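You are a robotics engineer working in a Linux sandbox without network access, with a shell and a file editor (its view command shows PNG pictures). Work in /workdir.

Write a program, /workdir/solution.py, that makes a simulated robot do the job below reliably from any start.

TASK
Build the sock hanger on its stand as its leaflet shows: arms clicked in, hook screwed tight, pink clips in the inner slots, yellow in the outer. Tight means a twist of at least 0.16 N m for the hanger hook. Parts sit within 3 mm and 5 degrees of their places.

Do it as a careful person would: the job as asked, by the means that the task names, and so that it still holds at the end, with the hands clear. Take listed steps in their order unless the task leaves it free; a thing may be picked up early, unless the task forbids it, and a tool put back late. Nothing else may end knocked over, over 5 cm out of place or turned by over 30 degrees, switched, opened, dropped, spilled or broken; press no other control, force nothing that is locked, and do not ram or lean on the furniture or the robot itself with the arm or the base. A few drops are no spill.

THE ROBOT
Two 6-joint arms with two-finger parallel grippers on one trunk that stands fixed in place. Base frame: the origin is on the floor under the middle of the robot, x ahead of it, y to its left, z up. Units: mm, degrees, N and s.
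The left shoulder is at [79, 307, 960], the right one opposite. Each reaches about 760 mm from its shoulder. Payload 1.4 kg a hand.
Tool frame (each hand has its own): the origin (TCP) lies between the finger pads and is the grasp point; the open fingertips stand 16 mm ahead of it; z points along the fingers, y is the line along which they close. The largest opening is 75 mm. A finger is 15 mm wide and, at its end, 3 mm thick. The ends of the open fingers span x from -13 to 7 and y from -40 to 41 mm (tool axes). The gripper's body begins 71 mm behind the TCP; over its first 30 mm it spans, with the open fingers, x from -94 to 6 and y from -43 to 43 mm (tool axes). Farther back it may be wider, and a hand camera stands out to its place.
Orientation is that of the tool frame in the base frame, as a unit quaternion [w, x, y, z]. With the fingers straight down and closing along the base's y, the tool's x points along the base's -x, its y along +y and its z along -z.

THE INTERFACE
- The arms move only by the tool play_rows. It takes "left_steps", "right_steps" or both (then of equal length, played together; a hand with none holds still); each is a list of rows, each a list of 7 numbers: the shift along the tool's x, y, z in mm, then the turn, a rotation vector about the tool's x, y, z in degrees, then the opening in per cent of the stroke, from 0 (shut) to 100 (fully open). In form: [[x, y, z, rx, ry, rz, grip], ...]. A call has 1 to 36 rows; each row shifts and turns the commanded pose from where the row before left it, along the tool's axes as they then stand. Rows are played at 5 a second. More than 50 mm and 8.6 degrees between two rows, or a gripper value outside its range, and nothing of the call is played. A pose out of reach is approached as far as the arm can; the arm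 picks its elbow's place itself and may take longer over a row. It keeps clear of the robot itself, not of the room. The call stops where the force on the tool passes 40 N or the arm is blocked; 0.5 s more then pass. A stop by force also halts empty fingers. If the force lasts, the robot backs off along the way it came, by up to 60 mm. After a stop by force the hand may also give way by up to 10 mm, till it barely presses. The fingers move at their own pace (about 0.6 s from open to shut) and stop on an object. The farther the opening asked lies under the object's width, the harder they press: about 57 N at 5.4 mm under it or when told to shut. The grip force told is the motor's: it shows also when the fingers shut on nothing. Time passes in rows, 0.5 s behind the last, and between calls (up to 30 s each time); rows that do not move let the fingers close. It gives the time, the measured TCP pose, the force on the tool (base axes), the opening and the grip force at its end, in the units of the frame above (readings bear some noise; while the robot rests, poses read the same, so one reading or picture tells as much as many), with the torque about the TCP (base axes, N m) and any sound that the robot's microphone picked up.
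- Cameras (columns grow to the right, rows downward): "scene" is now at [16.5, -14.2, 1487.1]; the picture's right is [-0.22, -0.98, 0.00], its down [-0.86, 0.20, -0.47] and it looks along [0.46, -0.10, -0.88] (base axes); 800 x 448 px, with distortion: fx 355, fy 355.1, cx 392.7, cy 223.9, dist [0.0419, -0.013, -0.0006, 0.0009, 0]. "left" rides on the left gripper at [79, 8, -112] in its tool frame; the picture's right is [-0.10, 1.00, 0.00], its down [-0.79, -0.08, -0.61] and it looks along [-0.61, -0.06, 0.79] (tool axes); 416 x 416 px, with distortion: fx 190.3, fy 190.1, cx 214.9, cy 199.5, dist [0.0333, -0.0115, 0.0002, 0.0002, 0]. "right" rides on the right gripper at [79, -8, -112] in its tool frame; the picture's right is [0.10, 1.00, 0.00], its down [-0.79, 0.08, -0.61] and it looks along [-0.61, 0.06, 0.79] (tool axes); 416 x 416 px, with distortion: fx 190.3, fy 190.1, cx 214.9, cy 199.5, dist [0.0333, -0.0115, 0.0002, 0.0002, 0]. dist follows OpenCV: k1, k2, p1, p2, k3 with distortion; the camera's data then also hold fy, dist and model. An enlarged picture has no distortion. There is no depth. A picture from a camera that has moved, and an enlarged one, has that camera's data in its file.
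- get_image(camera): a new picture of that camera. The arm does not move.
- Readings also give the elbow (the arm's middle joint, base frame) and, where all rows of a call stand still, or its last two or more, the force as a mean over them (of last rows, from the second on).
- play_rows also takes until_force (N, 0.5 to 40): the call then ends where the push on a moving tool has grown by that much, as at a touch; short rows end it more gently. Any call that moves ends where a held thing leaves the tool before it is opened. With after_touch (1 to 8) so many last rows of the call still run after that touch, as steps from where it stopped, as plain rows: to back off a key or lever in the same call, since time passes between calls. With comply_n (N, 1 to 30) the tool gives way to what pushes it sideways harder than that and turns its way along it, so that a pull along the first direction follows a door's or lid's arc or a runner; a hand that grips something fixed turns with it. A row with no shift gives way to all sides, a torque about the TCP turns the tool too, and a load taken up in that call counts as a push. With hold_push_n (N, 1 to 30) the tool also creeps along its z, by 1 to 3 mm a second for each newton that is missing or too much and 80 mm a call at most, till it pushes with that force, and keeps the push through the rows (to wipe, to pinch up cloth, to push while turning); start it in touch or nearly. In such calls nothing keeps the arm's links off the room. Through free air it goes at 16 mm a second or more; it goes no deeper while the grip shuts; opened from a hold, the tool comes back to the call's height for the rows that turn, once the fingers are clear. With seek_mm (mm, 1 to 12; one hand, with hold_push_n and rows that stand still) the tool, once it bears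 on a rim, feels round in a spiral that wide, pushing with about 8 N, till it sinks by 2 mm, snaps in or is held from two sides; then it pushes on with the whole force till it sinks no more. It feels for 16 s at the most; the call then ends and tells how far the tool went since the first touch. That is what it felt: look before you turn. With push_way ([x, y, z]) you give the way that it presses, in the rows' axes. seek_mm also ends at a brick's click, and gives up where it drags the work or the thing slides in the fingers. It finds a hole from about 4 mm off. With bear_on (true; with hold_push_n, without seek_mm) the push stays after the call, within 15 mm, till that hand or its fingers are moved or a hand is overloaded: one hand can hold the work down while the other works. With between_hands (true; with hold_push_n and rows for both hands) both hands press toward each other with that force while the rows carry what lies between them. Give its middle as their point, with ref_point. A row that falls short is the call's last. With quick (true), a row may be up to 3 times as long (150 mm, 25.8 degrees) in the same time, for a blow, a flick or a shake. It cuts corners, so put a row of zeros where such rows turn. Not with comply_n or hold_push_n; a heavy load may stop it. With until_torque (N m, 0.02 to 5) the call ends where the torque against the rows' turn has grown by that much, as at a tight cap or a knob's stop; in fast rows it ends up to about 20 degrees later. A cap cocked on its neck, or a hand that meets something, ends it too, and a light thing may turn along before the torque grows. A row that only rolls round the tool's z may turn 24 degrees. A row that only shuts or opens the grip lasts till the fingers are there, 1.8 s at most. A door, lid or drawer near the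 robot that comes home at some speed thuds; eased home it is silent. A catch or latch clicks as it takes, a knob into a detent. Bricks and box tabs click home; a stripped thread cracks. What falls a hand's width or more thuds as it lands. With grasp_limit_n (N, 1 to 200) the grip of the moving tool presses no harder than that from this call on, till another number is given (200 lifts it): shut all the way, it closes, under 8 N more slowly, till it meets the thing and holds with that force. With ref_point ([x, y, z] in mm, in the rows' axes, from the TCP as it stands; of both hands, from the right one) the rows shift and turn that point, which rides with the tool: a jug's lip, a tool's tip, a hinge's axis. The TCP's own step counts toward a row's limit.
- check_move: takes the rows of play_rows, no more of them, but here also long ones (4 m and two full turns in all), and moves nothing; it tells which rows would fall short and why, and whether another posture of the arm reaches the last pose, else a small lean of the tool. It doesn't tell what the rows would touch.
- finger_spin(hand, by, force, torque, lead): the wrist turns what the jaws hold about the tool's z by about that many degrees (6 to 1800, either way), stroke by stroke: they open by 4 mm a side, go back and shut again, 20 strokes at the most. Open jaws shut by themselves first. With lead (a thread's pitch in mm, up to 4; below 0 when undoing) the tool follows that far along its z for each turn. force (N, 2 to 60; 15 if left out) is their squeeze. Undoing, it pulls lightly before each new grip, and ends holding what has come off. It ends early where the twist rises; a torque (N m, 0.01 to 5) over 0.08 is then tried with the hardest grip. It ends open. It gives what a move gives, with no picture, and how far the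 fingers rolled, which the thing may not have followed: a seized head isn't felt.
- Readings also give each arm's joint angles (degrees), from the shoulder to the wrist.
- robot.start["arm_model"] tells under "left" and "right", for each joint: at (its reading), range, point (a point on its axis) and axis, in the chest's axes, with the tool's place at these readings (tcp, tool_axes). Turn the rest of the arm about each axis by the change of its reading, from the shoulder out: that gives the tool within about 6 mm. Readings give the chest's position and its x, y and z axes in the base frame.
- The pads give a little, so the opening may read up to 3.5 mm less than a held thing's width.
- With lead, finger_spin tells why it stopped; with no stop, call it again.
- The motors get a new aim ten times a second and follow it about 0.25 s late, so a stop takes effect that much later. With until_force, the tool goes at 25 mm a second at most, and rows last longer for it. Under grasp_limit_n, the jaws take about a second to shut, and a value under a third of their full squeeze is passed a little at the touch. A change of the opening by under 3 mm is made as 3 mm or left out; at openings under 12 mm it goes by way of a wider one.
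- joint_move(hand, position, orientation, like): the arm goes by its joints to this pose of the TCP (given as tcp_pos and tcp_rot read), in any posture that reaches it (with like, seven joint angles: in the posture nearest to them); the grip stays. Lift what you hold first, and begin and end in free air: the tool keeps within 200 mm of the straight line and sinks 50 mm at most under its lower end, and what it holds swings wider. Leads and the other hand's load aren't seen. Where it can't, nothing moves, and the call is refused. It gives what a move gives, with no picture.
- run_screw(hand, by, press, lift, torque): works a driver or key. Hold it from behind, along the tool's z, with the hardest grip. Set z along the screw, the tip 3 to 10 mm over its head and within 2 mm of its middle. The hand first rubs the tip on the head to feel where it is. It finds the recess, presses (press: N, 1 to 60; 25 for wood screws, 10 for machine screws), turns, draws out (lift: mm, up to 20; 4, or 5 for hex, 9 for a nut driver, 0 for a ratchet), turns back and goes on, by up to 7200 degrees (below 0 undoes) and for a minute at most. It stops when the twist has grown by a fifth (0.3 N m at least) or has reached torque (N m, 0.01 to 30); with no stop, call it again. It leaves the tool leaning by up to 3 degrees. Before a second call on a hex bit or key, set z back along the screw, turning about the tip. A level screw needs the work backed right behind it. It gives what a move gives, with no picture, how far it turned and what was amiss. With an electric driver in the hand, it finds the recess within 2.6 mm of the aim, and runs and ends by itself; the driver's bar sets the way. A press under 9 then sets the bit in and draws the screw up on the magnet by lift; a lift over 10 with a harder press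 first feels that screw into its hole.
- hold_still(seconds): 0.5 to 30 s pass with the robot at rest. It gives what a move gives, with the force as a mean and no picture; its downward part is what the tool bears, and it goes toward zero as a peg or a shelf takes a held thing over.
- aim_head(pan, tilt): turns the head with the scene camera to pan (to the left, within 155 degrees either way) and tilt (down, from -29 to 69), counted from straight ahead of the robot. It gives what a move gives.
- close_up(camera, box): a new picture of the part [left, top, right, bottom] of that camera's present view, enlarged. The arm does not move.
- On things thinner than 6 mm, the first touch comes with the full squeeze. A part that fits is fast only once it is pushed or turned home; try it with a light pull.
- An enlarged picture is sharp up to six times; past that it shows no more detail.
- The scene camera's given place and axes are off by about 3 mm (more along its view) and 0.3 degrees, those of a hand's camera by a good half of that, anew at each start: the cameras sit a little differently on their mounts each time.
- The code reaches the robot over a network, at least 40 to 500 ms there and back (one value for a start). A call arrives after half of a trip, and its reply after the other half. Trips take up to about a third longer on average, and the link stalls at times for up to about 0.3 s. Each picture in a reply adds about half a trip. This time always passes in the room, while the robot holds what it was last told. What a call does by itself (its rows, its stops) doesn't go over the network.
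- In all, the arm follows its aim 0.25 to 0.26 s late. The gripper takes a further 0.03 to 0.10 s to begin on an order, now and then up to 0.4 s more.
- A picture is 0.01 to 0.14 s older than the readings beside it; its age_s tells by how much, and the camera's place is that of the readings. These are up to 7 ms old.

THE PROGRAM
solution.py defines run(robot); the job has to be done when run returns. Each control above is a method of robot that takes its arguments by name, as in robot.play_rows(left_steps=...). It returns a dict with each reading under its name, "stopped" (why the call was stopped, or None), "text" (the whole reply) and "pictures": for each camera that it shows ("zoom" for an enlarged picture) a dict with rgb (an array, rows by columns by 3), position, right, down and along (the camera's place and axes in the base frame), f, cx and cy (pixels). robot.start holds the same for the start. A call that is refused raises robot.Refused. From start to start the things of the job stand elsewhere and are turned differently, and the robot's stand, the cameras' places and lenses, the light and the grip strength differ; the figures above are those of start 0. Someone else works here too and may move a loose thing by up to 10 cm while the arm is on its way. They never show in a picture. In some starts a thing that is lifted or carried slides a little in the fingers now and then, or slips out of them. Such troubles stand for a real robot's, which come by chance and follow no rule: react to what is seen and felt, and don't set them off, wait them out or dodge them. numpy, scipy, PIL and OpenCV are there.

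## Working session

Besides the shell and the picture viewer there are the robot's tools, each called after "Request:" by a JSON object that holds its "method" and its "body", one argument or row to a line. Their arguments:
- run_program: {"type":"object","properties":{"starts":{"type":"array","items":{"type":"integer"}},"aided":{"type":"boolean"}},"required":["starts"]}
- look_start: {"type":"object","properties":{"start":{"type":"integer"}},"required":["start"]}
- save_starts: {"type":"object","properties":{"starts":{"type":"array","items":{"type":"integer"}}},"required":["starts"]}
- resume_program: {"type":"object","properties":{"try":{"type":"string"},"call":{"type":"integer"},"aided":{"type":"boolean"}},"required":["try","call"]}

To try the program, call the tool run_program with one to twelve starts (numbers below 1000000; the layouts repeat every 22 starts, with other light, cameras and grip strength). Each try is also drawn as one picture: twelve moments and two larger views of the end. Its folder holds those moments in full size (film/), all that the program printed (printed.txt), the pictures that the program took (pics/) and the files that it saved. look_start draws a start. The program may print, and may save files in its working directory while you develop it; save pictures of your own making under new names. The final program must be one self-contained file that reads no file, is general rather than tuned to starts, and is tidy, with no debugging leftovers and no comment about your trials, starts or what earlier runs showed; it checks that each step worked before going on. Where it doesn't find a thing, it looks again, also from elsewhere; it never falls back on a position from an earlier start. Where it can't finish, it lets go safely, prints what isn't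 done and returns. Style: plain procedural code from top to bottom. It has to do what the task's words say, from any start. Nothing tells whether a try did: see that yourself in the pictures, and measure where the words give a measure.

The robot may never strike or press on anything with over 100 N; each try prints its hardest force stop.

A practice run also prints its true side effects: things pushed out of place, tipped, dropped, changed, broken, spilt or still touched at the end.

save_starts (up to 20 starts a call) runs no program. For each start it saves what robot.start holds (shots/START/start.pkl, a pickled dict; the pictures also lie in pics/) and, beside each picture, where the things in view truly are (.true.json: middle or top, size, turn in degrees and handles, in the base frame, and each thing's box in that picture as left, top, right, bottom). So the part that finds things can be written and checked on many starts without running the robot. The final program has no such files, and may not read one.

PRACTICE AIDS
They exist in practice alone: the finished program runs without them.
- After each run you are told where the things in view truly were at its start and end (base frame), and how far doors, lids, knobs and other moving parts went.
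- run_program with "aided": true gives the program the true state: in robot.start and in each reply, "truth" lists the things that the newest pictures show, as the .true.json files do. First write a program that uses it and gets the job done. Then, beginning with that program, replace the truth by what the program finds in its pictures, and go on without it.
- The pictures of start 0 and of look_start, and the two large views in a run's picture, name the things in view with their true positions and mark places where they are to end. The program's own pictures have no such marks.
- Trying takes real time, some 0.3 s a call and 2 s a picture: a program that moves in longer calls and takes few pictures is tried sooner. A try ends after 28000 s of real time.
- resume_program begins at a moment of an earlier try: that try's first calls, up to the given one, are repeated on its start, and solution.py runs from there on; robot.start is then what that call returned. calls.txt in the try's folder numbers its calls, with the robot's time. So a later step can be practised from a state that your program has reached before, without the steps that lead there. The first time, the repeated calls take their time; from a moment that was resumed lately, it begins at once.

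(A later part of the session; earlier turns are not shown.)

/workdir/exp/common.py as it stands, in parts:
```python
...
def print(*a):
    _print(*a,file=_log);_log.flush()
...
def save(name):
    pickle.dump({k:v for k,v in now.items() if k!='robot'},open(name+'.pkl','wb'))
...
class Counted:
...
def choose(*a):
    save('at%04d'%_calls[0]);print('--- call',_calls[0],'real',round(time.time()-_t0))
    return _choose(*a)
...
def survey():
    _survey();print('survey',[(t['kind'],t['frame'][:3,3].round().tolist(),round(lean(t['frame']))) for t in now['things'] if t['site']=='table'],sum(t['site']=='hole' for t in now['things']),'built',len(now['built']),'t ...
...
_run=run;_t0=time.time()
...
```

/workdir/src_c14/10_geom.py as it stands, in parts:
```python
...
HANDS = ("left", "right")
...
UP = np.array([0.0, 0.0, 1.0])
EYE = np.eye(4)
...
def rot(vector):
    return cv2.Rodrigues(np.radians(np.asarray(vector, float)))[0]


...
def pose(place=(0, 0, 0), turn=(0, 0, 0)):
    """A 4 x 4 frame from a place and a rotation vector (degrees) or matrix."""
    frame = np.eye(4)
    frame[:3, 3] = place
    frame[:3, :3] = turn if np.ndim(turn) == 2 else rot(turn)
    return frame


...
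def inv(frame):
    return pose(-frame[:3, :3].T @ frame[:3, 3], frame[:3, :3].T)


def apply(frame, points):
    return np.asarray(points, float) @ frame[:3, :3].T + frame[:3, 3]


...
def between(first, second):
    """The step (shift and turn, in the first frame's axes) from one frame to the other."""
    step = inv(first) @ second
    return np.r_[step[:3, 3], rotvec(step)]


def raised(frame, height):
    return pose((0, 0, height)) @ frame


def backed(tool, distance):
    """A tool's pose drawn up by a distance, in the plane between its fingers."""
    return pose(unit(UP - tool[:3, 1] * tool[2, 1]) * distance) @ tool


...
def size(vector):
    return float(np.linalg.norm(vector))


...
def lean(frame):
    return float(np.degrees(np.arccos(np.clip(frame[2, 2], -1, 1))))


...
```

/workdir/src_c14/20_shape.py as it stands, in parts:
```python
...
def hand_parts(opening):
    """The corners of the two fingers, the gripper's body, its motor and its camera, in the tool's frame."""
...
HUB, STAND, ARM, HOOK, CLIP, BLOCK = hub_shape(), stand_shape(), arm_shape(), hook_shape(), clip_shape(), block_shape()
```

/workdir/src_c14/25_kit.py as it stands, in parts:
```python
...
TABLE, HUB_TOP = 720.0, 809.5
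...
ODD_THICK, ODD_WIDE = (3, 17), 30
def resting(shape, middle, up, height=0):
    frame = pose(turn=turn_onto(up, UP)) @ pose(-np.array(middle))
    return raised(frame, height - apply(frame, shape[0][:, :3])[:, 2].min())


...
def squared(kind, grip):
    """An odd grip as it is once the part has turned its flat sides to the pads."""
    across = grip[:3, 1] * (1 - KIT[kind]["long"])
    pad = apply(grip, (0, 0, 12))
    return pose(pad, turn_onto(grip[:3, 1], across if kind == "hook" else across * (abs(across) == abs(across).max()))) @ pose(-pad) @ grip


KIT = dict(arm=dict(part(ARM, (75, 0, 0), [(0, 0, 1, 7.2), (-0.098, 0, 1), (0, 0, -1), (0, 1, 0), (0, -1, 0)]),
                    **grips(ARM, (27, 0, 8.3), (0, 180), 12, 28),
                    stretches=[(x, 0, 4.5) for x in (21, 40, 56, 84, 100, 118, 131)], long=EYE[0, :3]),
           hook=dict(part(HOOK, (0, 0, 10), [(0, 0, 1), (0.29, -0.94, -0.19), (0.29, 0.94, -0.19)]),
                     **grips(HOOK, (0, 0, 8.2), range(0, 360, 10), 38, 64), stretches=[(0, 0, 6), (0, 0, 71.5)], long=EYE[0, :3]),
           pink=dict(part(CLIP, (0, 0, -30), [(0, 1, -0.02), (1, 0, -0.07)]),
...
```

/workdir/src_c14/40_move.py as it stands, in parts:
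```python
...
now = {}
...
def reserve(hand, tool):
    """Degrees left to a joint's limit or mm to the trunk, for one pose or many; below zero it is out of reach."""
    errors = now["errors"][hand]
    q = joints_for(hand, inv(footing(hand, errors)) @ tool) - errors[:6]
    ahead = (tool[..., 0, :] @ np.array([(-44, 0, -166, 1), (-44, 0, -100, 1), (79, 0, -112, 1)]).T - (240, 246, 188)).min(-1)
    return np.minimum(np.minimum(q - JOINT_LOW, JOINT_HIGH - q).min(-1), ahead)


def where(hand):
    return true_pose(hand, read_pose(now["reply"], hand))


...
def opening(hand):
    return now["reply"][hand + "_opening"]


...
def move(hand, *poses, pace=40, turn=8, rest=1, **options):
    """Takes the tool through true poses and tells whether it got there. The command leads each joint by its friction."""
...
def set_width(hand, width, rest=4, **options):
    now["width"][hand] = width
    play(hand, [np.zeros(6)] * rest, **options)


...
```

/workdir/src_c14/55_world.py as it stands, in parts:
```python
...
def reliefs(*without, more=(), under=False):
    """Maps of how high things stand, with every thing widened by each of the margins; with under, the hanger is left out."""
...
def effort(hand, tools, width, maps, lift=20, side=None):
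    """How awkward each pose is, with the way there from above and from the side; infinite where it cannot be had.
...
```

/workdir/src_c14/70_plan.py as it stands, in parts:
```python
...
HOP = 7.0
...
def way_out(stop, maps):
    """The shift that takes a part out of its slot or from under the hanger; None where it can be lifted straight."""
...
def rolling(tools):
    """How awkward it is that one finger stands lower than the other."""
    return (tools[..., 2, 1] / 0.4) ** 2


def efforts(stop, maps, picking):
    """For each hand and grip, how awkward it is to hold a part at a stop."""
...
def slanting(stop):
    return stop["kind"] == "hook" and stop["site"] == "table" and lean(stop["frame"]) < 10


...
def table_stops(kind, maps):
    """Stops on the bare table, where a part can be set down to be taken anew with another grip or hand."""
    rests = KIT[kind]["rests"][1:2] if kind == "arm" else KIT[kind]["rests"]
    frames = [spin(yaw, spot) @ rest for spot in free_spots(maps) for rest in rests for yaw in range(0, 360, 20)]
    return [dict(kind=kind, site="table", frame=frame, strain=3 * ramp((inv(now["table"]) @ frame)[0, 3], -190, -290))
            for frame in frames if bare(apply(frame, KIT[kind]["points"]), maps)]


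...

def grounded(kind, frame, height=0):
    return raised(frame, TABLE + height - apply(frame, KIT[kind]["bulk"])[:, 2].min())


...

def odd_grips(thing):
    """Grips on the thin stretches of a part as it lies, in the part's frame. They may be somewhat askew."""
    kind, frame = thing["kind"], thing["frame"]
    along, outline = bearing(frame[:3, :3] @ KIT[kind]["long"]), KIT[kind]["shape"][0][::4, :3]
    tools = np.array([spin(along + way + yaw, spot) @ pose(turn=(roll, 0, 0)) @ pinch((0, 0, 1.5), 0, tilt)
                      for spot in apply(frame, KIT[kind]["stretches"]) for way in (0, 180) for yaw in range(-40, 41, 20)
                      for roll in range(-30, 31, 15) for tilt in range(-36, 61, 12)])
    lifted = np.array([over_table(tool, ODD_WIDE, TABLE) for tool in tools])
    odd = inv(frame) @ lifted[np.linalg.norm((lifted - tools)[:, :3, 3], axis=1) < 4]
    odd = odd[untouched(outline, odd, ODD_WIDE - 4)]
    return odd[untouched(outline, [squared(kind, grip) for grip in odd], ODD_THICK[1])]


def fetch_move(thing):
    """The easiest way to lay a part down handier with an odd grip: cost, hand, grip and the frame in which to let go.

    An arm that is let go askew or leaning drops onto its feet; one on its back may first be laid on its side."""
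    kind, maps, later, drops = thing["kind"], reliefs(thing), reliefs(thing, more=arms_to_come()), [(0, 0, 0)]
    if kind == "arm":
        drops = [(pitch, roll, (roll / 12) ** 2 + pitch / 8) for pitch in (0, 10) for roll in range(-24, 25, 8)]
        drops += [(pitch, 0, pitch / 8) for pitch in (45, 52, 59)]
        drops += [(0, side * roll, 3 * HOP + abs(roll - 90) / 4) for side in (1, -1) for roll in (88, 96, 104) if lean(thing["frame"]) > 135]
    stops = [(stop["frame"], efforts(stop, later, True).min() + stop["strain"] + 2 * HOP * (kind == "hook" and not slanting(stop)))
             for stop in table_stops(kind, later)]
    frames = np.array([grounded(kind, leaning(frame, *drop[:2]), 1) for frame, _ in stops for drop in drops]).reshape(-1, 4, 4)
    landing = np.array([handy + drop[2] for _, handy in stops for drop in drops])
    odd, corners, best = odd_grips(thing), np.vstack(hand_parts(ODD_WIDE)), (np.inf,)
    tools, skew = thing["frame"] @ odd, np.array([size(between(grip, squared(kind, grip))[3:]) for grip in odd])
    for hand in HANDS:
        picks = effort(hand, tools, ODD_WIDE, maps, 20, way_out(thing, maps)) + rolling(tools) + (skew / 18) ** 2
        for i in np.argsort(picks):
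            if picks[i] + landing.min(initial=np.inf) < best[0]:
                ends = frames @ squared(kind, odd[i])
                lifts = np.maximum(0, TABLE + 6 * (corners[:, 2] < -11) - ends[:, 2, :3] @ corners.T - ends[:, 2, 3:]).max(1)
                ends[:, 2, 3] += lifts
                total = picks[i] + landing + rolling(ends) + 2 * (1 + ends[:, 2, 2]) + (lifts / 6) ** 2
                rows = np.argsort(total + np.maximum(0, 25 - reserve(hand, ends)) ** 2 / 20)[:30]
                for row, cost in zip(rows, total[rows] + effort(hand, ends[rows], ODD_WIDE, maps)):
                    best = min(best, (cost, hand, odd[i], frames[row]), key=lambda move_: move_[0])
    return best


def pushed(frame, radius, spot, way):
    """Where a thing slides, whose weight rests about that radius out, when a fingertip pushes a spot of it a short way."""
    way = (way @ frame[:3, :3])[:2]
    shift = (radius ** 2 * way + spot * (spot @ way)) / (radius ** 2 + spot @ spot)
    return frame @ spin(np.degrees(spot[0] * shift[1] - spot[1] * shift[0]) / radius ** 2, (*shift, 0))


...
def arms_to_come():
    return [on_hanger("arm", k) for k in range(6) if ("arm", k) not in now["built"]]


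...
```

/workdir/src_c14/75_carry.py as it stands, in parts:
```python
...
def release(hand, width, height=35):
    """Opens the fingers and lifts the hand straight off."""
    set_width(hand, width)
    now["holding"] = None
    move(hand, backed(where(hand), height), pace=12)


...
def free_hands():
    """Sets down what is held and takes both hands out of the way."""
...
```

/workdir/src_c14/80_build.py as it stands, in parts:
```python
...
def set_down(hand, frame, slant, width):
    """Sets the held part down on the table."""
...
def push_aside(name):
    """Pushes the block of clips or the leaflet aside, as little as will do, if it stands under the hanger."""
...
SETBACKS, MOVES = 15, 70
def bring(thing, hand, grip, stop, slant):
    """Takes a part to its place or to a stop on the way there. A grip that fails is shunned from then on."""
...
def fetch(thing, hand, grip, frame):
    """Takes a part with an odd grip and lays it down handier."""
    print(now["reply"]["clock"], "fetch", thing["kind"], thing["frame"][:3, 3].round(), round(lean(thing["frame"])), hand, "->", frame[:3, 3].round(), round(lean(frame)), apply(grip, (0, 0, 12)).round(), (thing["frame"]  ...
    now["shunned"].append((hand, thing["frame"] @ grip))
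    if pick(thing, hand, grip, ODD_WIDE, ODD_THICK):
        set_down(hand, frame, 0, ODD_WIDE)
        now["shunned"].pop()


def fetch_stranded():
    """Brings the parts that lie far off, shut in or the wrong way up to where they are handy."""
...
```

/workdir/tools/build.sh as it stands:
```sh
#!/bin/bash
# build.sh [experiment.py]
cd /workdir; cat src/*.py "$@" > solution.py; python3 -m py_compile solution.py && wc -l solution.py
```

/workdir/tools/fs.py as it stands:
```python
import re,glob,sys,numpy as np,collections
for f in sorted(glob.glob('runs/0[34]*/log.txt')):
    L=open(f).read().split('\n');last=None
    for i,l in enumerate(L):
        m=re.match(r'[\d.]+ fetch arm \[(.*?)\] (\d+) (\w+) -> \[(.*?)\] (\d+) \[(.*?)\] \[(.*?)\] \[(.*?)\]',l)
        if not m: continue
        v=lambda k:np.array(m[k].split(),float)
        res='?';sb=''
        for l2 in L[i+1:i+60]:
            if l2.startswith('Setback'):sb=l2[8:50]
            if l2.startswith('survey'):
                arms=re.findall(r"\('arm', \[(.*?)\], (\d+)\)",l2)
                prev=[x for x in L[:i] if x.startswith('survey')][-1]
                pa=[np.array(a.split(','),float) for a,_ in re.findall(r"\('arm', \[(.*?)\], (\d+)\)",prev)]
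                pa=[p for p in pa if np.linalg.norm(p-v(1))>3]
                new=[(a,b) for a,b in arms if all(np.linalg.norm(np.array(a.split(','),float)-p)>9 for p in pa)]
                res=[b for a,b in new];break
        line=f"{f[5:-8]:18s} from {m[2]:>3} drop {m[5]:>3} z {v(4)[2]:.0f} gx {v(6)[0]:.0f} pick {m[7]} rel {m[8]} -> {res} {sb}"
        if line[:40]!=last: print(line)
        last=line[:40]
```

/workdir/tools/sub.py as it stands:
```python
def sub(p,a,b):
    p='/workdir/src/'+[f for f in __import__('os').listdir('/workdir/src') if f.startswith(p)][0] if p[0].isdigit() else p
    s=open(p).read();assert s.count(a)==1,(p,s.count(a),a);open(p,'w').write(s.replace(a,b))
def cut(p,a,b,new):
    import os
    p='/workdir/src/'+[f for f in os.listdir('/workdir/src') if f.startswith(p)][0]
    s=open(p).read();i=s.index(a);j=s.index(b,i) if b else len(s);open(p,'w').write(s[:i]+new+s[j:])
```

```bash
cd /workdir; python3 - <<'E'
import sys;sys.path.insert(0,'tools')
from sub import *
cut('70','def grounded(kind, frame, height=0):','def odd_grips(thing):','''def grounded(kind, frame):
    return raised(frame, TABLE - apply(frame, KIT[kind]["bulk"])[:, 2].min())


def on_edge(roll):
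    """The step from an arm that stands on its feet to one that is rolled so far and touches the table with both ends."""
    kit = KIT["arm"]
    frames = [resting(ARM, kit["middle"], rot((roll, 0, 0)) @ rot((0, slope, 0)) @ UP) for slope in range(-7, 8)]
    return inv(kit["rests"][1]) @ min(frames, key=lambda frame: apply(frame, kit["middle"])[2])


def drawn_off(tool):
    """A rolled hand's pose once it is drawn off a part along the table, which makes the part topple after it."""
    return pose((backed(tool, 20) - tool)[:3, 3] * (1, 1, 0)) @ tool


''')
cut('70','def fetch_move(thing):','def pushed(','''def fetch_move(thing):
    """The easiest way to lay a part down handier with an odd grip: cost, hand, grip and the frame in which to let go.

    An arm that is let go on its edge topples onto its feet; one on its back is first toppled onto its side."""
    kind, maps, later, drops = thing["kind"], reliefs(thing), reliefs(thing, more=arms_to_come()), [(EYE, 0)]
    if kind == "arm":
        drops = [(on_edge(roll), (roll / 12) ** 2) for roll in range(-32, 33, 4)]
        drops += [(on_edge(side * roll), roll / 2 - 35) for side in (1, -1) for roll in (108, 112, 116) if lean(thing["frame"]) > 135]
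    stops = [(stop["frame"], efforts(stop, later, True).min() + stop["strain"] + 2 * HOP * (kind == "hook" and not slanting(stop)))
             for stop in table_stops(kind, later)]
    frames = np.array([frame @ step for frame, _ in stops for step, _ in drops]).reshape(-1, 4, 4)
    landing = np.array([handy + risk for _, handy in stops for _, risk in drops])
    odd, corners, best = odd_grips(thing), np.vstack(hand_parts(ODD_THICK[1])), (np.inf,)
    tools, skew = thing["frame"] @ odd, np.array([size(between(grip, squared(kind, grip))[3:]) for grip in odd])
    for hand in HANDS:
        picks = effort(hand, tools, ODD_WIDE, maps, 20, way_out(thing, maps)) + rolling(tools) + (skew / 18) ** 2
        for i in np.argsort(picks):
            if picks[i] + landing.min(initial=np.inf) < best[0]:
                ends = frames @ squared(kind, odd[i])
                lifts = np.maximum(0, TABLE + 6 * (corners[:, 2] < -11) - ends[:, 2, :3] @ corners.T - ends[:, 2, 3:]).max(1)
                ends[:, 2, 3] += lifts
                total = picks[i] + landing + rolling(ends) + 2 * (1 + ends[:, 2, 2]) + (lifts / 4) ** 2
                rows = np.argsort(total + np.maximum(0, 25 - reserve(hand, ends)) ** 2 / 20)[:30]
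                ways = ends[rows], np.array([backed(drawn_off(end), 35) for end in ends[rows]])
                for row, cost in zip(rows, total[rows] + np.max([effort(hand, way, ODD_THICK[1], maps) for way in ways], axis=0)):
                    best = min(best, (cost, hand, odd[i], frames[row]), key=lambda move_: move_[0])
    return best


''')
sub('75','''    """Opens the fingers and lifts the hand straight off."""
    set_width(hand, width)
    now["holding"] = None
    move(hand, backed(where(hand), height), pace=12)
''','''    """Opens the fingers and lifts the hand off."""
    set_width(hand, width)
    now["holding"], tool = None, where(hand)
    if abs(tool[2, 1]) > 0.7:
        tool = drawn_off(tool)
        move(hand, tool, pace=3)
    move(hand, backed(tool, height), pace=12)
''')
sub('80','''    """Takes a part with an odd grip and lays it down handier."""''','''    """Takes a part with an odd grip and lays it down handier. The next time, another spot is preferred."""''')
sub('80','''        set_down(hand, frame, 0, ODD_WIDE)
        now["shunned"].pop()
''','''        now["shunned"][-1] = (hand, frame @ squared(thing["kind"], grip))
        set_down(hand, frame, 0, round(opening(hand)) + 7)
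''')
E
cat tools/fe.py; ls runs/049_start58/sv* | head; ls runs/049_start64/sv*; grep -n "fetch" runs/049_start64/log.txt | cut -c1-100
```

```text
exec(open('/workdir/tools/dev.py').read())
def desc(T):return '%.0f/%.0f/%.0f'%(heading_of(T),np.degrees(np.arctan2(-T[2,0],-T[2,2])),np.degrees(np.arcsin(T[2,1])))
def tell(t):
    t0=time.time();m=fetch_move(t)
    print(t['kind'],t['frame'][:3,3].round(),round(lean(t['frame'])),'usual',efforts(t,reliefs(t),True).min().round(1),*['NONE'] if m[0]==np.inf else (round(m[0],1),m[1],apply(m[2],(0,0,12)).round(),desc(t['frame']@m[2]),'->',m[3][:3,3].round(),m[3][2,:3],desc(m[3]@squared(t["kind"],m[2]))),round(time.time()-t0))
if __name__=='__main__':
  for a in sys.argv[1:]:
    f=a if a.endswith('pkl') else sorted(glob.glob(f'/workdir/runs/{a}/at*.pkl'))[-1]
    now.clear();now.update(pickle.load(open(f,'rb')));print(f[-26:])
    for t in stranded(8):tell(t)
runs/049_start58/sv0051.pkl
runs/049_start58/sv0067.pkl
runs/049_start58/sv0170.pkl
runs/049_start58/sv0221.pkl
runs/049_start58/sv0253.pkl
runs/049_start58/sv0285.pkl
runs/049_start58/sv0316.pkl
runs/049_start58/sv0344.pkl
runs/049_start58/sv0373.pkl
runs/049_start58/sv0403.pkl
runs/049_start64/sv0051.pkl
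runs/049_start64/sv0069.pkl
runs/049_start64/sv0201.pkl
runs/049_start64/sv0230.pkl
runs/049_start64/sv0263.pkl
runs/049_start64/sv0364.pkl
runs/049_start64/sv0692.pkl
runs/049_start64/sv0939.pkl
runs/049_start64/sv1160.pkl
runs/049_start64/sv1187.pkl
136:330.1 fetch arm [445.   4. 728.] 90 right -> [414. -95. 761.] 28 [84. -3.  5.] [ 0.26 -0.94] [-0
166:386.0 fetch arm [417. -91. 729.] 90 left -> [358. 299. 844.] 65 [84. -3.  5.] [ 0.   -0.67] [ 0.
```

```bash
cd /workdir; cat exp/drop.py; ls exp; ls -la /tmp/yw*.pkl; cat tools/ov.sh
```

```text
import random,sys
SETBACKS,MOVES=40,100
_rng=random.Random();_drop=dict(phase=None,n={},last=0)
DROP=dict(arm=(0.4,3),hook=(0.5,1),pink=(0.25,1),yellow=(0.25,1))
_pick=pick
def pick(thing,*a):
    k=thing['kind'];p,n=DROP[k];_drop['phase']=None
    _rng.seed(int(now['hub'][0,3]*1000)+_calls[0])
    if _drop['n'].get(k,0)<n and _drop['last']<1 and not thing.get('fallen') and _rng.random()<p:
        _drop['phase']=_rng.choice(['lift','travel','travel','place']);_drop['kind']=k
    else:_drop['last']=0
    return _pick(thing,*a)
_play2=play
def play(hand,steps,**o):
    names=[sys._getframe(i).f_code.co_name for i in (1,2)]
    ph=_drop['phase']
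    if ph and now['width'][hand]==0 and opening(hand)>3 and (ph=='lift' and names[1]=='<genexpr>' and _rng.random()<0.5 or ph!='place' and names[1]=='travel' or names[0]=='move' and names[1] in('slide_clip','into_pocket','onto_stud') and (names[1]!='slide_clip' or _rng.random()<0.5)):
        _drop['phase']=None;i=int(len(steps)*_rng.random()**(1 if ph=='place' else 1.5));k=_drop['kind'];_drop['n'][k]=_drop['n'].get(k,0)+1;_drop['last']+=1
        rows=[[*map(float,s),(opening(hand)+10)/0.75 if j>=i else 0] for j,s in enumerate(list(steps[:i+1])+[np.zeros(6)]*3)][-36:]
        now['reply']=now['robot'].play_rows(**{hand+'_steps':rows})
        if ph=='place':now['width'][hand]=opening(hand)
        else:set_width(hand,0)
        show(hand,'DROP '+ph);now['slack'][hand]=np.zeros(6);now['holding']=None;raise Trouble('forced '+k+' '+ph)
    return _play2(hand,steps,**o)
b1.py
c1.py
cf.py
clips.py
common.py
drop.py
dt.py
k.pkl
m1.py
m2.py
m3.py
m4.py
m5.py
m6.py
m7.py
m8.py
m9.py
ml.py
one.py
q1.py
q2.py
r1.py
rdy.py
s1.py
s2.py
s7.pkl
survey.py
tl.py
#!/bin/bash
grep -v '^ *File\|^    [ ~^a-z(]\|^$\|^   fit\|^   play\|^down\|^stroke\|^   check\|^   settle\|^   way\|^   leaflet\|^leaflet\|^block\|^survey' /workdir/runs/$1/log.txt | sed 's/  */ /g;s/\. / /g;s/\.\]/]/g' | awk '/^--- call/{printf "#%s ",$3;next}1' | cut -c1-130 | uniq -f1ls: cannot access '/tmp/yw*.pkl': No such file or directory
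```

```bash
cd /workdir; cat > exp/flip.py <<'E'
import random
def main(robot):
    global on_edge,build
    def b():
        global on_edge
        real=on_edge;rng=random.Random(int(now['hub'][0,3]*100))
        survey();push_aside('leaflet');push_aside('block')
        bring(*choose('arm'));bring(*choose('arm'));survey()
        for k in range(3):
            try:
                free_hands();survey()
                for roll in (68,152)[:1+(k!=1)]:
                    s=rng.choice((1,-1));on_edge=lambda r:real(roll*(1 if r>0 else -1 if r<0 else s))
                    arms=[t for t in now['things'] if t['kind']=='arm' and t['site']=='table' and (lean(t['frame'])<30 if roll<100 else 60<lean(t['frame'])<120)]
                    rng.shuffle(arms)
                    for t in arms:
                        c,*how=fetch_move(t)
                        if c<np.inf:
                            print('FLIP',roll);fetch(t,*how);survey();break
                on_edge=real;save('at%04d'%_calls[0]);print('--- call',_calls[0]);now['moves']=MOVES-5;now['shunned']=[]
                fetch_stranded()
            except Trouble as e:
                on_edge=real;print('Setback:',e)
    build=b;_run(Counted(robot))
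E
tools/build.sh exp/common.py exp/flip.py
```

```text
2399 solution.py
```

Request:
{"method": "run_program", "body": {
  "starts": [58,64,49,54,55,56,62,63],
  "aided": true
}}

```text
start 58: the program ran to its end; ended at 463 s after 278 calls; force stops 0; side effects: none; picture: runs/050_start58/film.png
truly, at the start (base frame, mm): hanger arm middle [255.0, 166.0, 738.0], turned -107.0 degrees; pink hanger clip middle [286.0, -201.0, 769.0], turned -106.0 degrees; yellow hanger clip middle [273.0, -244.0, 769.0], turned -106.0 degrees; hanger arm middle [306.0, -31.0, 726.0], turned -69.0 degrees; pink hanger clip middle [316.0, -256.0, 769.0], turned -106.0 degrees; yellow hanger clip middle [328.0, -214.0, 769.0], turned -106.0 degrees; hanger arm middle [347.0, 139.0, 738.0], turned -107.0 degrees; pink hanger clip middle [370.0, -226.0, 769.0], turned -106.0 degrees; yellow hanger clip middle [358.0, -268.0, 769.0], turned -106.0 degrees; hanger arm middle [360.0, 262.0, 726.0], turned 173.0 degrees; pink hanger clip middle [400.0, -280.0, 769.0], turned -106.0 degrees; yellow hanger clip middle [412.0, -238.0, 769.0], turned -106.0 degrees; hanger arm middle [439.0, 111.0, 738.0], turned -107.0 degrees; pink hanger clip middle [455.0, -250.0, 769.0], turned -106.0 degrees; yellow hanger clip middle [442.0, -293.0, 769.0], turned -106.0 degrees; hanger arm middle [485.0, 97.0, 738.0], turned -107.0 degrees
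truly, at the end (base frame, mm): hanger arm middle [255.0, 166.0, 738.0], turned -107.0 degrees; pink hanger clip middle [286.0, -201.0, 769.0], turned -106.0 degrees; yellow hanger clip middle [273.0, -244.0, 769.0], turned -106.0 degrees; hanger arm middle [493.0, 269.0, 726.0], turned 47.0 degrees; pink hanger clip middle [316.0, -256.0, 769.0], turned -106.0 degrees; yellow hanger clip middle [328.0, -214.0, 769.0], turned -106.0 degrees; hanger arm middle [347.0, 139.0, 738.0], turned -107.0 degrees; pink hanger clip middle [370.0, -226.0, 769.0], turned -106.0 degrees; yellow hanger clip middle [358.0, -268.0, 769.0], turned -106.0 degrees; hanger arm middle [522.0, 198.0, 726.0], turned -124.0 degrees; pink hanger clip middle [400.0, -280.0, 769.0], turned -106.0 degrees; yellow hanger clip middle [412.0, -238.0, 769.0], turned -106.0 degrees; hanger arm middle [321.0, -56.0, 726.0], turned 121.0 degrees; pink hanger clip middle [455.0, -250.0, 769.0], turned -106.0 degrees; yellow hanger clip middle [442.0, -293.0, 769.0], turned -106.0 degrees; hanger arm middle [571.0, -34.0, 810.0], turned 30.0 degrees
['Setback: a part slipped out of the left hand', 'Not done: 5 arm part(s) not in place, 1 hook']
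calls 278 real 592 built 1

start 64: the program ran to its end; ended at 488 s after 264 calls; force stops 0; side effects: none; picture: runs/050_start64/film.png
truly, at the start (base frame, mm): hanger arm middle [289.0, 165.0, 738.0], turned -86.0 degrees; pink hanger clip middle [427.0, -204.0, 769.0], turned -61.0 degrees; yellow hanger clip middle [448.0, -243.0, 769.0], turned -61.0 degrees; hanger arm middle [337.0, 168.0, 738.0], turned -86.0 degrees; pink hanger clip middle [487.0, -221.0, 769.0], turned -61.0 degrees; yellow hanger clip middle [466.0, -183.0, 769.0], turned -61.0 degrees; hanger arm middle [385.0, 172.0, 738.0], turned -86.0 degrees; pink hanger clip middle [504.0, -162.0, 769.0], turned -61.0 degrees; yellow hanger clip middle [525.0, -200.0, 769.0], turned -61.0 degrees; hanger arm middle [433.0, 175.0, 738.0], turned -86.0 degrees; pink hanger clip middle [564.0, -179.0, 769.0], turned -61.0 degrees; yellow hanger clip middle [543.0, -140.0, 769.0], turned -61.0 degrees; hanger arm middle [481.0, 178.0, 738.0], turned -86.0 degrees; pink hanger clip middle [581.0, -119.0, 769.0], turned -61.0 degrees; yellow hanger clip middle [603.0, -158.0, 769.0], turned -61.0 degrees; hanger arm middle [529.0, 182.0, 738.0], turned -86.0 degrees
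truly, at the end (base frame, mm): hanger arm middle [289.0, 165.0, 738.0], turned -86.0 degrees; pink hanger clip middle [440.0, -220.0, 769.0], turned -72.0 degrees; yellow hanger clip middle [453.0, -262.0, 769.0], turned -72.0 degrees; hanger arm middle [343.0, -256.0, 729.0], turned -160.0 degrees; pink hanger clip middle [495.0, -249.0, 769.0], turned -73.0 degrees; yellow hanger clip middle [482.0, -207.0, 769.0], turned -72.0 degrees; hanger arm middle [385.0, 172.0, 738.0], turned -86.0 degrees; pink hanger clip middle [524.0, -194.0, 769.0], turned -73.0 degrees; yellow hanger clip middle [538.0, -236.0, 769.0], turned -73.0 degrees; hanger arm middle [433.0, 175.0, 738.0], turned -86.0 degrees; pink hanger clip middle [580.0, -223.0, 769.0], turned -72.0 degrees; yellow hanger clip middle [566.0, -181.0, 769.0], turned -72.0 degrees; hanger arm middle [502.0, 299.0, 726.0], turned -120.0 degrees; pink hanger clip middle [608.0, -167.0, 769.0], turned -72.0 degrees; yellow hanger clip middle [622.0, -210.0, 769.0], turned -72.0 degrees; hanger arm middle [624.0, 11.0, 810.0], turned 25.0 degrees
['arm part is not where it was seen', 'Not done: 5 arm part(s) not in place, 1 hook']
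calls 264 real 676 built 1

start 49: the program ran to its end; ended at 513 s after 286 calls; force stops 0; side effects: none; picture: runs/050_start49/film.png
truly, at the start (base frame, mm): hanger arm middle [381.0, 169.0, 738.0], turned -81.0 degrees; pink hanger clip middle [411.0, -183.0, 769.0], turned -101.0 degrees; yellow hanger clip middle [403.0, -226.0, 769.0], turned -101.0 degrees; hanger arm middle [461.0, 17.0, 726.0], turned -165.0 degrees; pink hanger clip middle [446.0, -235.0, 769.0], turned -101.0 degrees; yellow hanger clip middle [454.0, -191.0, 769.0], turned -101.0 degrees; hanger arm middle [444.0, 319.0, 726.0], turned 166.0 degrees; pink hanger clip middle [497.0, -200.0, 769.0], turned -101.0 degrees; yellow hanger clip middle [489.0, -243.0, 769.0], turned -101.0 degrees; hanger arm middle [524.0, 191.0, 738.0], turned -81.0 degrees; pink hanger clip middle [532.0, -251.0, 769.0], turned -101.0 degrees; yellow hanger clip middle [541.0, -208.0, 769.0], turned -101.0 degrees; hanger arm middle [571.0, 199.0, 738.0], turned -81.0 degrees; pink hanger clip middle [584.0, -217.0, 769.0], turned -101.0 degrees; yellow hanger clip middle [575.0, -260.0, 769.0], turned -101.0 degrees; hanger arm middle [619.0, 206.0, 738.0], turned -81.0 degrees
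truly, at the end (base frame, mm): hanger arm middle [382.0, 169.0, 738.0], turned -81.0 degrees; pink hanger clip middle [411.0, -183.0, 769.0], turned -101.0 degrees; yellow hanger clip middle [403.0, -226.0, 769.0], turned -101.0 degrees; hanger arm middle [671.0, 16.0, 810.0], turned 30.0 degrees; pink hanger clip middle [446.0, -235.0, 769.0], turned -101.0 degrees; yellow hanger clip middle [454.0, -191.0, 769.0], turned -101.0 degrees; hanger arm middle [444.0, 319.0, 726.0], turned 166.0 degrees; pink hanger clip middle [497.0, -200.0, 769.0], turned -101.0 degrees; yellow hanger clip middle [489.0, -243.0, 769.0], turned -101.0 degrees; hanger arm middle [370.0, 21.0, 726.0], turned 139.0 degrees; pink hanger clip middle [532.0, -251.0, 769.0], turned -101.0 degrees; yellow hanger clip middle [541.0, -208.0, 769.0], turned -101.0 degrees; hanger arm middle [571.0, 199.0, 738.0], turned -81.0 degrees; pink hanger clip middle [584.0, -217.0, 769.0], turned -101.0 degrees; yellow hanger clip middle [575.0, -260.0, 769.0], turned -101.0 degrees; hanger arm middle [356.0, -90.0, 726.0], turned -141.0 degrees
['Not done: 5 arm part(s) not in place, 1 hook']
calls 286 real 598 built 1

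start 54: the program ran to its end; ended at 805 s after 445 calls; force stops 1, the hardest at 41 N; side effects: none; picture: runs/050_start54/film.png
truly, at the start (base frame, mm): hanger arm middle [447.0, 164.0, 738.0], turned -125.0 degrees; pink hanger clip middle [421.0, -89.0, 769.0], turned -160.0 degrees; yellow hanger clip middle [380.0, -105.0, 769.0], turned -160.0 degrees; hanger arm middle [486.0, 136.0, 738.0], turned -125.0 degrees; pink hanger clip middle [395.0, -146.0, 769.0], turned -160.0 degrees; yellow hanger clip middle [437.0, -131.0, 769.0], turned -160.0 degrees; hanger arm middle [526.0, 109.0, 738.0], turned -125.0 degrees; pink hanger clip middle [452.0, -172.0, 769.0], turned -160.0 degrees; yellow hanger clip middle [411.0, -187.0, 769.0], turned -160.0 degrees; hanger arm middle [565.0, 82.0, 738.0], turned -125.0 degrees; pink hanger clip middle [426.0, -228.0, 769.0], turned -160.0 degrees; yellow hanger clip middle [467.0, -213.0, 769.0], turned -160.0 degrees; hanger arm middle [605.0, 55.0, 738.0], turned -125.0 degrees; pink hanger clip middle [483.0, -254.0, 769.0], turned -160.0 degrees; yellow hanger clip middle [441.0, -270.0, 769.0], turned -160.0 degrees; hanger arm middle [644.0, 27.0, 738.0], turned -125.0 degrees
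truly, at the end (base frame, mm): hanger arm middle [395.0, 22.0, 726.0], turned -140.0 degrees; pink hanger clip middle [352.0, -97.0, 769.0], turned 179.0 degrees; yellow hanger clip middle [308.0, -97.0, 769.0], turned 180.0 degrees; hanger arm middle [491.0, 134.0, 738.0], turned -124.0 degrees; pink hanger clip middle [308.0, -141.0, 769.0], turned 179.0 degrees; yellow hanger clip middle [352.0, -141.0, 769.0], turned 178.0 degrees; hanger arm middle [614.0, 169.0, 726.0], turned 177.0 degrees; pink hanger clip middle [351.0, -185.0, 769.0], turned 180.0 degrees; yellow hanger clip middle [307.0, -185.0, 769.0], turned 179.0 degrees; hanger arm middle [592.0, -145.0, 810.0], turned -15.0 degrees; pink hanger clip middle [307.0, -229.0, 769.0], turned -180.0 degrees; yellow hanger clip middle [351.0, -229.0, 769.0], turned -180.0 degrees; hanger arm middle [616.0, 245.0, 726.0], turned 160.0 degrees; pink hanger clip middle [351.0, -273.0, 769.0], turned -178.0 degrees; yellow hanger clip middle [307.0, -273.0, 769.0], turned -179.0 degrees; hanger arm middle [338.0, 46.0, 726.0], turned -158.0 degrees
['Not done: 5 arm part(s) not in place, 1 hook']
calls 445 real 1000 built 1

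start 55: the program ran to its end; ended at 640 s after 323 calls; force stops 0; side effects: none; picture: runs/050_start55/film.png
truly, at the start (base frame, mm): hanger arm middle [346.0, 235.0, 738.0], turned -100.0 degrees; pink hanger clip middle [455.0, -251.0, 769.0], turned -81.0 degrees; yellow hanger clip middle [461.0, -294.0, 769.0], turned -81.0 degrees; hanger arm middle [393.0, 227.0, 738.0], turned -100.0 degrees; pink hanger clip middle [505.0, -287.0, 769.0], turned -81.0 degrees; yellow hanger clip middle [498.0, -244.0, 769.0], turned -81.0 degrees; hanger arm middle [403.0, 61.0, 726.0], turned 14.0 degrees; pink hanger clip middle [542.0, -237.0, 769.0], turned -81.0 degrees; yellow hanger clip middle [548.0, -281.0, 769.0], turned -81.0 degrees; hanger arm middle [488.0, 210.0, 738.0], turned -100.0 degrees; pink hanger clip middle [592.0, -274.0, 769.0], turned -81.0 degrees; yellow hanger clip middle [585.0, -230.0, 769.0], turned -81.0 degrees; hanger arm middle [535.0, 202.0, 738.0], turned -100.0 degrees; pink hanger clip middle [629.0, -224.0, 769.0], turned -81.0 degrees; yellow hanger clip middle [635.0, -267.0, 769.0], turned -81.0 degrees; hanger arm middle [582.0, 194.0, 738.0], turned -100.0 degrees
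truly, at the end (base frame, mm): hanger arm middle [415.0, -166.0, 726.0], turned -164.0 degrees; pink hanger clip middle [455.0, -251.0, 769.0], turned -81.0 degrees; yellow hanger clip middle [461.0, -294.0, 769.0], turned -81.0 degrees; hanger arm middle [606.0, 55.0, 810.0], turned 90.0 degrees; pink hanger clip middle [505.0, -287.0, 769.0], turned -81.0 degrees; yellow hanger clip middle [498.0, -244.0, 769.0], turned -81.0 degrees; hanger arm middle [669.0, -60.0, 810.0], turned -31.0 degrees; pink hanger clip middle [542.0, -237.0, 769.0], turned -81.0 degrees; yellow hanger clip middle [548.0, -281.0, 769.0], turned -81.0 degrees; hanger arm middle [487.0, 210.0, 738.0], turned -100.0 degrees; pink hanger clip middle [592.0, -274.0, 769.0], turned -81.0 degrees; yellow hanger clip middle [585.0, -230.0, 769.0], turned -81.0 degrees; hanger arm middle [426.0, -60.0, 726.0], turned 167.0 degrees; pink hanger clip middle [629.0, -224.0, 769.0], turned -81.0 degrees; yellow hanger clip middle [635.0, -267.0, 769.0], turned -81.0 degrees; hanger arm middle [582.0, 194.0, 738.0], turned -100.0 degrees
['Setback: a part slipped out of the left hand', 'Not done: 4 arm part(s) not in place, 1 hook']
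calls 323 real 740 built 2

start 56: the program ran to its end; ended at 523 s after 326 calls; force stops 0; side effects: none; picture: runs/050_start56/film.png
truly, at the start (base frame, mm): hanger arm middle [479.0, 199.0, 738.0], turned -151.0 degrees; pink hanger clip middle [321.0, -64.0, 769.0], turned -140.0 degrees; yellow hanger clip middle [287.0, -92.0, 769.0], turned -140.0 degrees; hanger arm middle [593.0, 243.0, 726.0], turned -68.0 degrees; pink hanger clip middle [316.0, -126.0, 769.0], turned -140.0 degrees; yellow hanger clip middle [349.0, -98.0, 769.0], turned -140.0 degrees; hanger arm middle [525.0, 115.0, 738.0], turned -151.0 degrees; pink hanger clip middle [378.0, -131.0, 769.0], turned -140.0 degrees; yellow hanger clip middle [344.0, -160.0, 769.0], turned -140.0 degrees; hanger arm middle [548.0, 72.0, 738.0], turned -151.0 degrees; pink hanger clip middle [372.0, -193.0, 769.0], turned -140.0 degrees; yellow hanger clip middle [406.0, -165.0, 769.0], turned -140.0 degrees; hanger arm middle [571.0, 30.0, 738.0], turned -151.0 degrees; pink hanger clip middle [434.0, -199.0, 769.0], turned -140.0 degrees; yellow hanger clip middle [401.0, -227.0, 769.0], turned -140.0 degrees; hanger arm middle [593.0, -12.0, 738.0], turned -151.0 degrees
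truly, at the end (base frame, mm): hanger arm middle [525.0, 221.0, 726.0], turned 101.0 degrees; pink hanger clip middle [292.0, -88.0, 769.0], turned -141.0 degrees; yellow hanger clip middle [258.0, -116.0, 769.0], turned -142.0 degrees; hanger arm middle [583.0, 239.0, 726.0], turned -70.0 degrees; pink hanger clip middle [285.0, -150.0, 769.0], turned -142.0 degrees; yellow hanger clip middle [320.0, -123.0, 769.0], turned -142.0 degrees; hanger arm middle [677.0, 181.0, 726.0], turned -64.0 degrees; pink hanger clip middle [347.0, -158.0, 769.0], turned -142.0 degrees; yellow hanger clip middle [312.0, -186.0, 769.0], turned -142.0 degrees; hanger arm middle [310.0, 31.0, 726.0], turned 177.0 degrees; pink hanger clip middle [339.0, -220.0, 769.0], turned -141.0 degrees; yellow hanger clip middle [374.0, -192.0, 769.0], turned -141.0 degrees; hanger arm middle [538.0, -197.0, 810.0], turned -75.0 degrees; pink hanger clip middle [402.0, -226.0, 769.0], turned -141.0 degrees; yellow hanger clip middle [367.0, -254.0, 769.0], turned -141.0 degrees; hanger arm middle [496.0, -359.0, 726.0], turned -179.0 degrees
['Not done: 5 arm part(s) not in place, 1 hook']
calls 326 real 653 built 1

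start 62: the program ran to its end; ended at 659 s after 313 calls; force stops 0; side effects: none; picture: runs/050_start62/film.png
truly, at the start (base frame, mm): hanger arm middle [338.0, 192.0, 738.0], turned -95.0 degrees; pink hanger clip middle [354.0, -254.0, 769.0], turned -78.0 degrees; yellow hanger clip middle [363.0, -297.0, 769.0], turned -78.0 degrees; hanger arm middle [386.0, 188.0, 738.0], turned -95.0 degrees; pink hanger clip middle [406.0, -288.0, 769.0], turned -78.0 degrees; yellow hanger clip middle [397.0, -245.0, 769.0], turned -78.0 degrees; hanger arm middle [442.0, 9.0, 726.0], turned -161.0 degrees; pink hanger clip middle [440.0, -236.0, 769.0], turned -78.0 degrees; yellow hanger clip middle [449.0, -279.0, 769.0], turned -78.0 degrees; hanger arm middle [482.0, 179.0, 738.0], turned -95.0 degrees; pink hanger clip middle [492.0, -269.0, 769.0], turned -78.0 degrees; yellow hanger clip middle [483.0, -226.0, 769.0], turned -78.0 degrees; hanger arm middle [529.0, 174.0, 738.0], turned -95.0 degrees; pink hanger clip middle [526.0, -217.0, 769.0], turned -78.0 degrees; yellow hanger clip middle [535.0, -260.0, 769.0], turned -78.0 degrees; hanger arm middle [577.0, 170.0, 738.0], turned -95.0 degrees
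truly, at the end (base frame, mm): hanger arm middle [418.0, -65.0, 726.0], turned -164.0 degrees; pink hanger clip middle [356.0, -257.0, 769.0], turned -83.0 degrees; yellow hanger clip middle [362.0, -300.0, 769.0], turned -83.0 degrees; hanger arm middle [386.0, 188.0, 738.0], turned -96.0 degrees; pink hanger clip middle [405.0, -295.0, 769.0], turned -83.0 degrees; yellow hanger clip middle [400.0, -251.0, 769.0], turned -83.0 degrees; hanger arm middle [606.0, 5.0, 810.0], turned 90.0 degrees; pink hanger clip middle [444.0, -246.0, 769.0], turned -83.0 degrees; yellow hanger clip middle [449.0, -290.0, 769.0], turned -83.0 degrees; hanger arm middle [482.0, 179.0, 738.0], turned -96.0 degrees; pink hanger clip middle [493.0, -285.0, 769.0], turned -83.0 degrees; yellow hanger clip middle [488.0, -241.0, 769.0], turned -83.0 degrees; hanger arm middle [530.0, 174.0, 738.0], turned -95.0 degrees; pink hanger clip middle [531.0, -236.0, 769.0], turned -83.0 degrees; yellow hanger clip middle [537.0, -279.0, 769.0], turned -83.0 degrees; hanger arm middle [486.0, 63.0, 726.0], turned -45.0 degrees
['Not done: 5 arm part(s) not in place, 1 hook']
calls 313 real 778 built 1

start 63: the program ran to its end; ended at 610 s after 344 calls; force stops 0; side effects: none; picture: runs/050_start63/film.png
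truly, at the start (base frame, mm): hanger arm middle [413.0, -25.0, 726.0], turned -3.0 degrees; pink hanger clip middle [363.0, -308.0, 769.0], turned -92.0 degrees; yellow hanger clip middle [361.0, -352.0, 769.0], turned -92.0 degrees; hanger arm middle [350.0, 161.0, 738.0], turned -96.0 degrees; pink hanger clip middle [405.0, -354.0, 769.0], turned -92.0 degrees; yellow hanger clip middle [407.0, -310.0, 769.0], turned -92.0 degrees; hanger arm middle [398.0, 156.0, 738.0], turned -96.0 degrees; pink hanger clip middle [451.0, -311.0, 769.0], turned -92.0 degrees; yellow hanger clip middle [449.0, -355.0, 769.0], turned -92.0 degrees; hanger arm middle [445.0, 151.0, 738.0], turned -96.0 degrees; pink hanger clip middle [493.0, -357.0, 769.0], turned -92.0 degrees; yellow hanger clip middle [495.0, -313.0, 769.0], turned -92.0 degrees; hanger arm middle [493.0, 146.0, 738.0], turned -96.0 degrees; pink hanger clip middle [539.0, -314.0, 769.0], turned -92.0 degrees; yellow hanger clip middle [537.0, -358.0, 769.0], turned -92.0 degrees; hanger arm middle [541.0, 141.0, 738.0], turned -96.0 degrees
truly, at the end (base frame, mm): hanger arm middle [556.0, -45.0, 810.0], turned 91.0 degrees; pink hanger clip middle [363.0, -308.0, 769.0], turned -92.0 degrees; yellow hanger clip middle [361.0, -352.0, 769.0], turned -92.0 degrees; hanger arm middle [316.0, -17.0, 726.0], turned 160.0 degrees; pink hanger clip middle [405.0, -354.0, 769.0], turned -92.0 degrees; yellow hanger clip middle [407.0, -310.0, 769.0], turned -92.0 degrees; hanger arm middle [398.0, 156.0, 738.0], turned -96.0 degrees; pink hanger clip middle [451.0, -311.0, 769.0], turned -92.0 degrees; yellow hanger clip middle [449.0, -355.0, 769.0], turned -92.0 degrees; hanger arm middle [445.0, 151.0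, 738.0], turned -96.0 degrees; pink hanger clip middle [493.0, -357.0, 769.0], turned -92.0 degrees; yellow hanger clip middle [495.0, -313.0, 769.0], turned -92.0 degrees; hanger arm middle [320.0, 41.0, 726.0], turned 140.0 degrees; pink hanger clip middle [539.0, -314.0, 769.0], turned -92.0 degrees; yellow hanger clip middle [537.0, -358.0, 769.0], turned -92.0 degrees; hanger arm middle [541.0, 141.0, 738.0], turned -96.0 degrees
['arm part is not where it was seen', 'Not done: 5 arm part(s) not in place, 1 hook']
calls 344 real 724 built 1
```

```bash
cd /workdir; sed -i "s#runs/0\[34\]\*/log.txt#runs/'+sys.argv[1]+'*/log.txt#; s/if line\[:40\]!=last: print(line)/print(line,'FLIP'*L[i-1].startswith('FLIP'))/" tools/fs.py; python3 tools/fs.py 050; ls /tmp/yw*
```

```text
050_start49        from   0 drop  68 z 731 gx 21 pick -0. -1. rel -0.93 -0.38 -> ['5']  FLIP
050_start49        from   0 drop   6 z 734 gx 21 pick  0.26 -0.97 rel  0.25 -0.96 -> ['6']  
050_start49        from   6 drop  68 z 731 gx 40 pick -0.26 -0.88 rel  0.8  -0.54 -> ['6']  FLIP
050_start49        from   5 drop  68 z 731 gx 21 pick  0.   -0.91 rel -0.93 -0.36 -> ['5']  FLIP
050_start54        from   0 drop  68 z 731 gx 40 pick -0. -1. rel -0.93 -0.38 -> ['54']  FLIP
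050_start54        from   1 drop   6 z 734 gx 100 pick  0.26 -0.97 rel  0.25 -0.96 -> ['5']  
050_start54        from  54 drop   6 z 734 gx 21 pick -0.5  -0.87 rel  0.4  -0.91 -> ['6']  
050_start54        from   0 drop   6 z 734 gx 40 pick -0.26 -0.65 rel -0.22 -0.58 -> ['6']  
050_start54        from   0 drop  68 z 731 gx 40 pick -0.   -0.91 rel -0.92 -0.35 -> ['6']  FLIP
050_start54        from   5 drop  68 z 731 gx 100 pick  0.26 -0.94 rel -0.8  -0.59 -> ['55']  FLIP
050_start54        from  55 drop   6 z 734 gx 100 pick -0.5  -0.85 rel  0.42 -0.86 -> ['6']  
050_start55        from   5 drop  68 z 731 gx 21 pick  0.   -0.98 rel -0.92 -0.38 -> ['1', '1', '53']  FLIP
050_start55        from  53 drop   6 z 734 gx 100 pick -0.5  -0.87 rel  0.39 -0.92 -> ['6']  
050_start55        from   6 drop  68 z 731 gx 56 pick -0.   -0.98 rel -0.93 -0.37 -> ['1', '53']  FLIP
050_start55        from  53 drop   6 z 734 gx 100 pick -0.5  -0.87 rel  0.39 -0.92 -> ['6']  a part slipped out of the left hand 
050_start55        from   1 drop  68 z 731 gx 100 pick -0. -1. rel  0.93 -0.38 -> ['6']  FLIP
050_start56        from   1 drop  68 z 731 gx 40 pick  0.26 -0.97 rel  0.94 -0.13 -> ['1', '1', '5']  FLIP
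050_start56        from   1 drop   6 z 734 gx 56 pick -0.26 -0.78 rel -0.25 -0.72 -> ['6']  
050_start56        from   5 drop  68 z 731 gx 100 pick  0.26 -0.94 rel -0.8  -0.59 -> ['6']  FLIP
050_start56        from   1 drop  68 z 729 gx 100 pick  0.   -0.98 rel  0.92 -0.37 -> ['5']  FLIP
050_start58        from   6 drop  68 z 731 gx 40 pick  0.   -0.98 rel -0.93 -0.37 -> ['6']  FLIP
050_start58        from   5 drop  68 z 729 gx 21 pick -0.26 -0.97 rel -0.95 -0.13 -> ['6']  FLIP
050_start58        from   5 drop  68 z 731 gx 21 pick  0.   -0.98 rel -0.92 -0.38 -> ['54']  FLIP
050_start58        from  54 drop   6 z 734 gx 100 pick -0.5  -0.87 rel  0.41 -0.91 -> ?  a part slipped out of the left hand 
050_start62        from   0 drop  68 z 731 gx 21 pick -0. -1. rel -0.93 -0.38 -> ['54']  FLIP
050_start62        from  54 drop   6 z 734 gx 56 pick -0.5  -0.87 rel  0.4  -0.91 -> ['5']  
050_start62        from   0 drop  68 z 731 gx 40 pick  0. -1. rel  0.93 -0.38 -> ['5']  FLIP
050_start62        from   0 drop  68 z 731 gx 21 pick  0.26 -0.94 rel  0.99 -0.12 -> ['6']  FLIP
050_start63        from   1 drop  68 z 731 gx 21 pick -0. -1. rel  0.93 -0.38 -> ['6']  FLIP
050_start63        from   6 drop  68 z 731 gx 40 pick  0.26 -0.97 rel  0.99 -0.12 -> ['6']  the arm part is not where it was seen FLIP
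050_start63        from   5 drop  68 z 731 gx 40 pick  0. -1. rel  0.93 -0.38 -> ['54']  FLIP
050_start63        from  54 drop   6 z 734 gx 40 pick  0.5  -0.85 rel -0.41 -0.91 -> ['6']  
050_start63        from  54 drop   6 z 734 gx 40 pick -0.5  -0.87 rel  0.41 -0.91 -> ['6']  
050_start64        from   0 drop  68 z 731 gx 40 pick  0. -1. rel  0.93 -0.38 -> ['6']  FLIP
050_start64        from   5 drop  68 z 729 gx 100 pick -0.26 -0.94 rel  0.8  -0.59 -> ['5']  the arm part is not where it was seen FLIP
050_start64        from   0 drop  68 z 731 gx 21 pick -0. -1. rel -0.93 -0.38 -> ['54']  FLIP
050_start64        from  54 drop   6 z 734 gx 100 pick -0.5  -0.87 rel  0.41 -0.91 -> ['6']  
/tmp/yw0.pkl
/tmp/yw1.pkl
```

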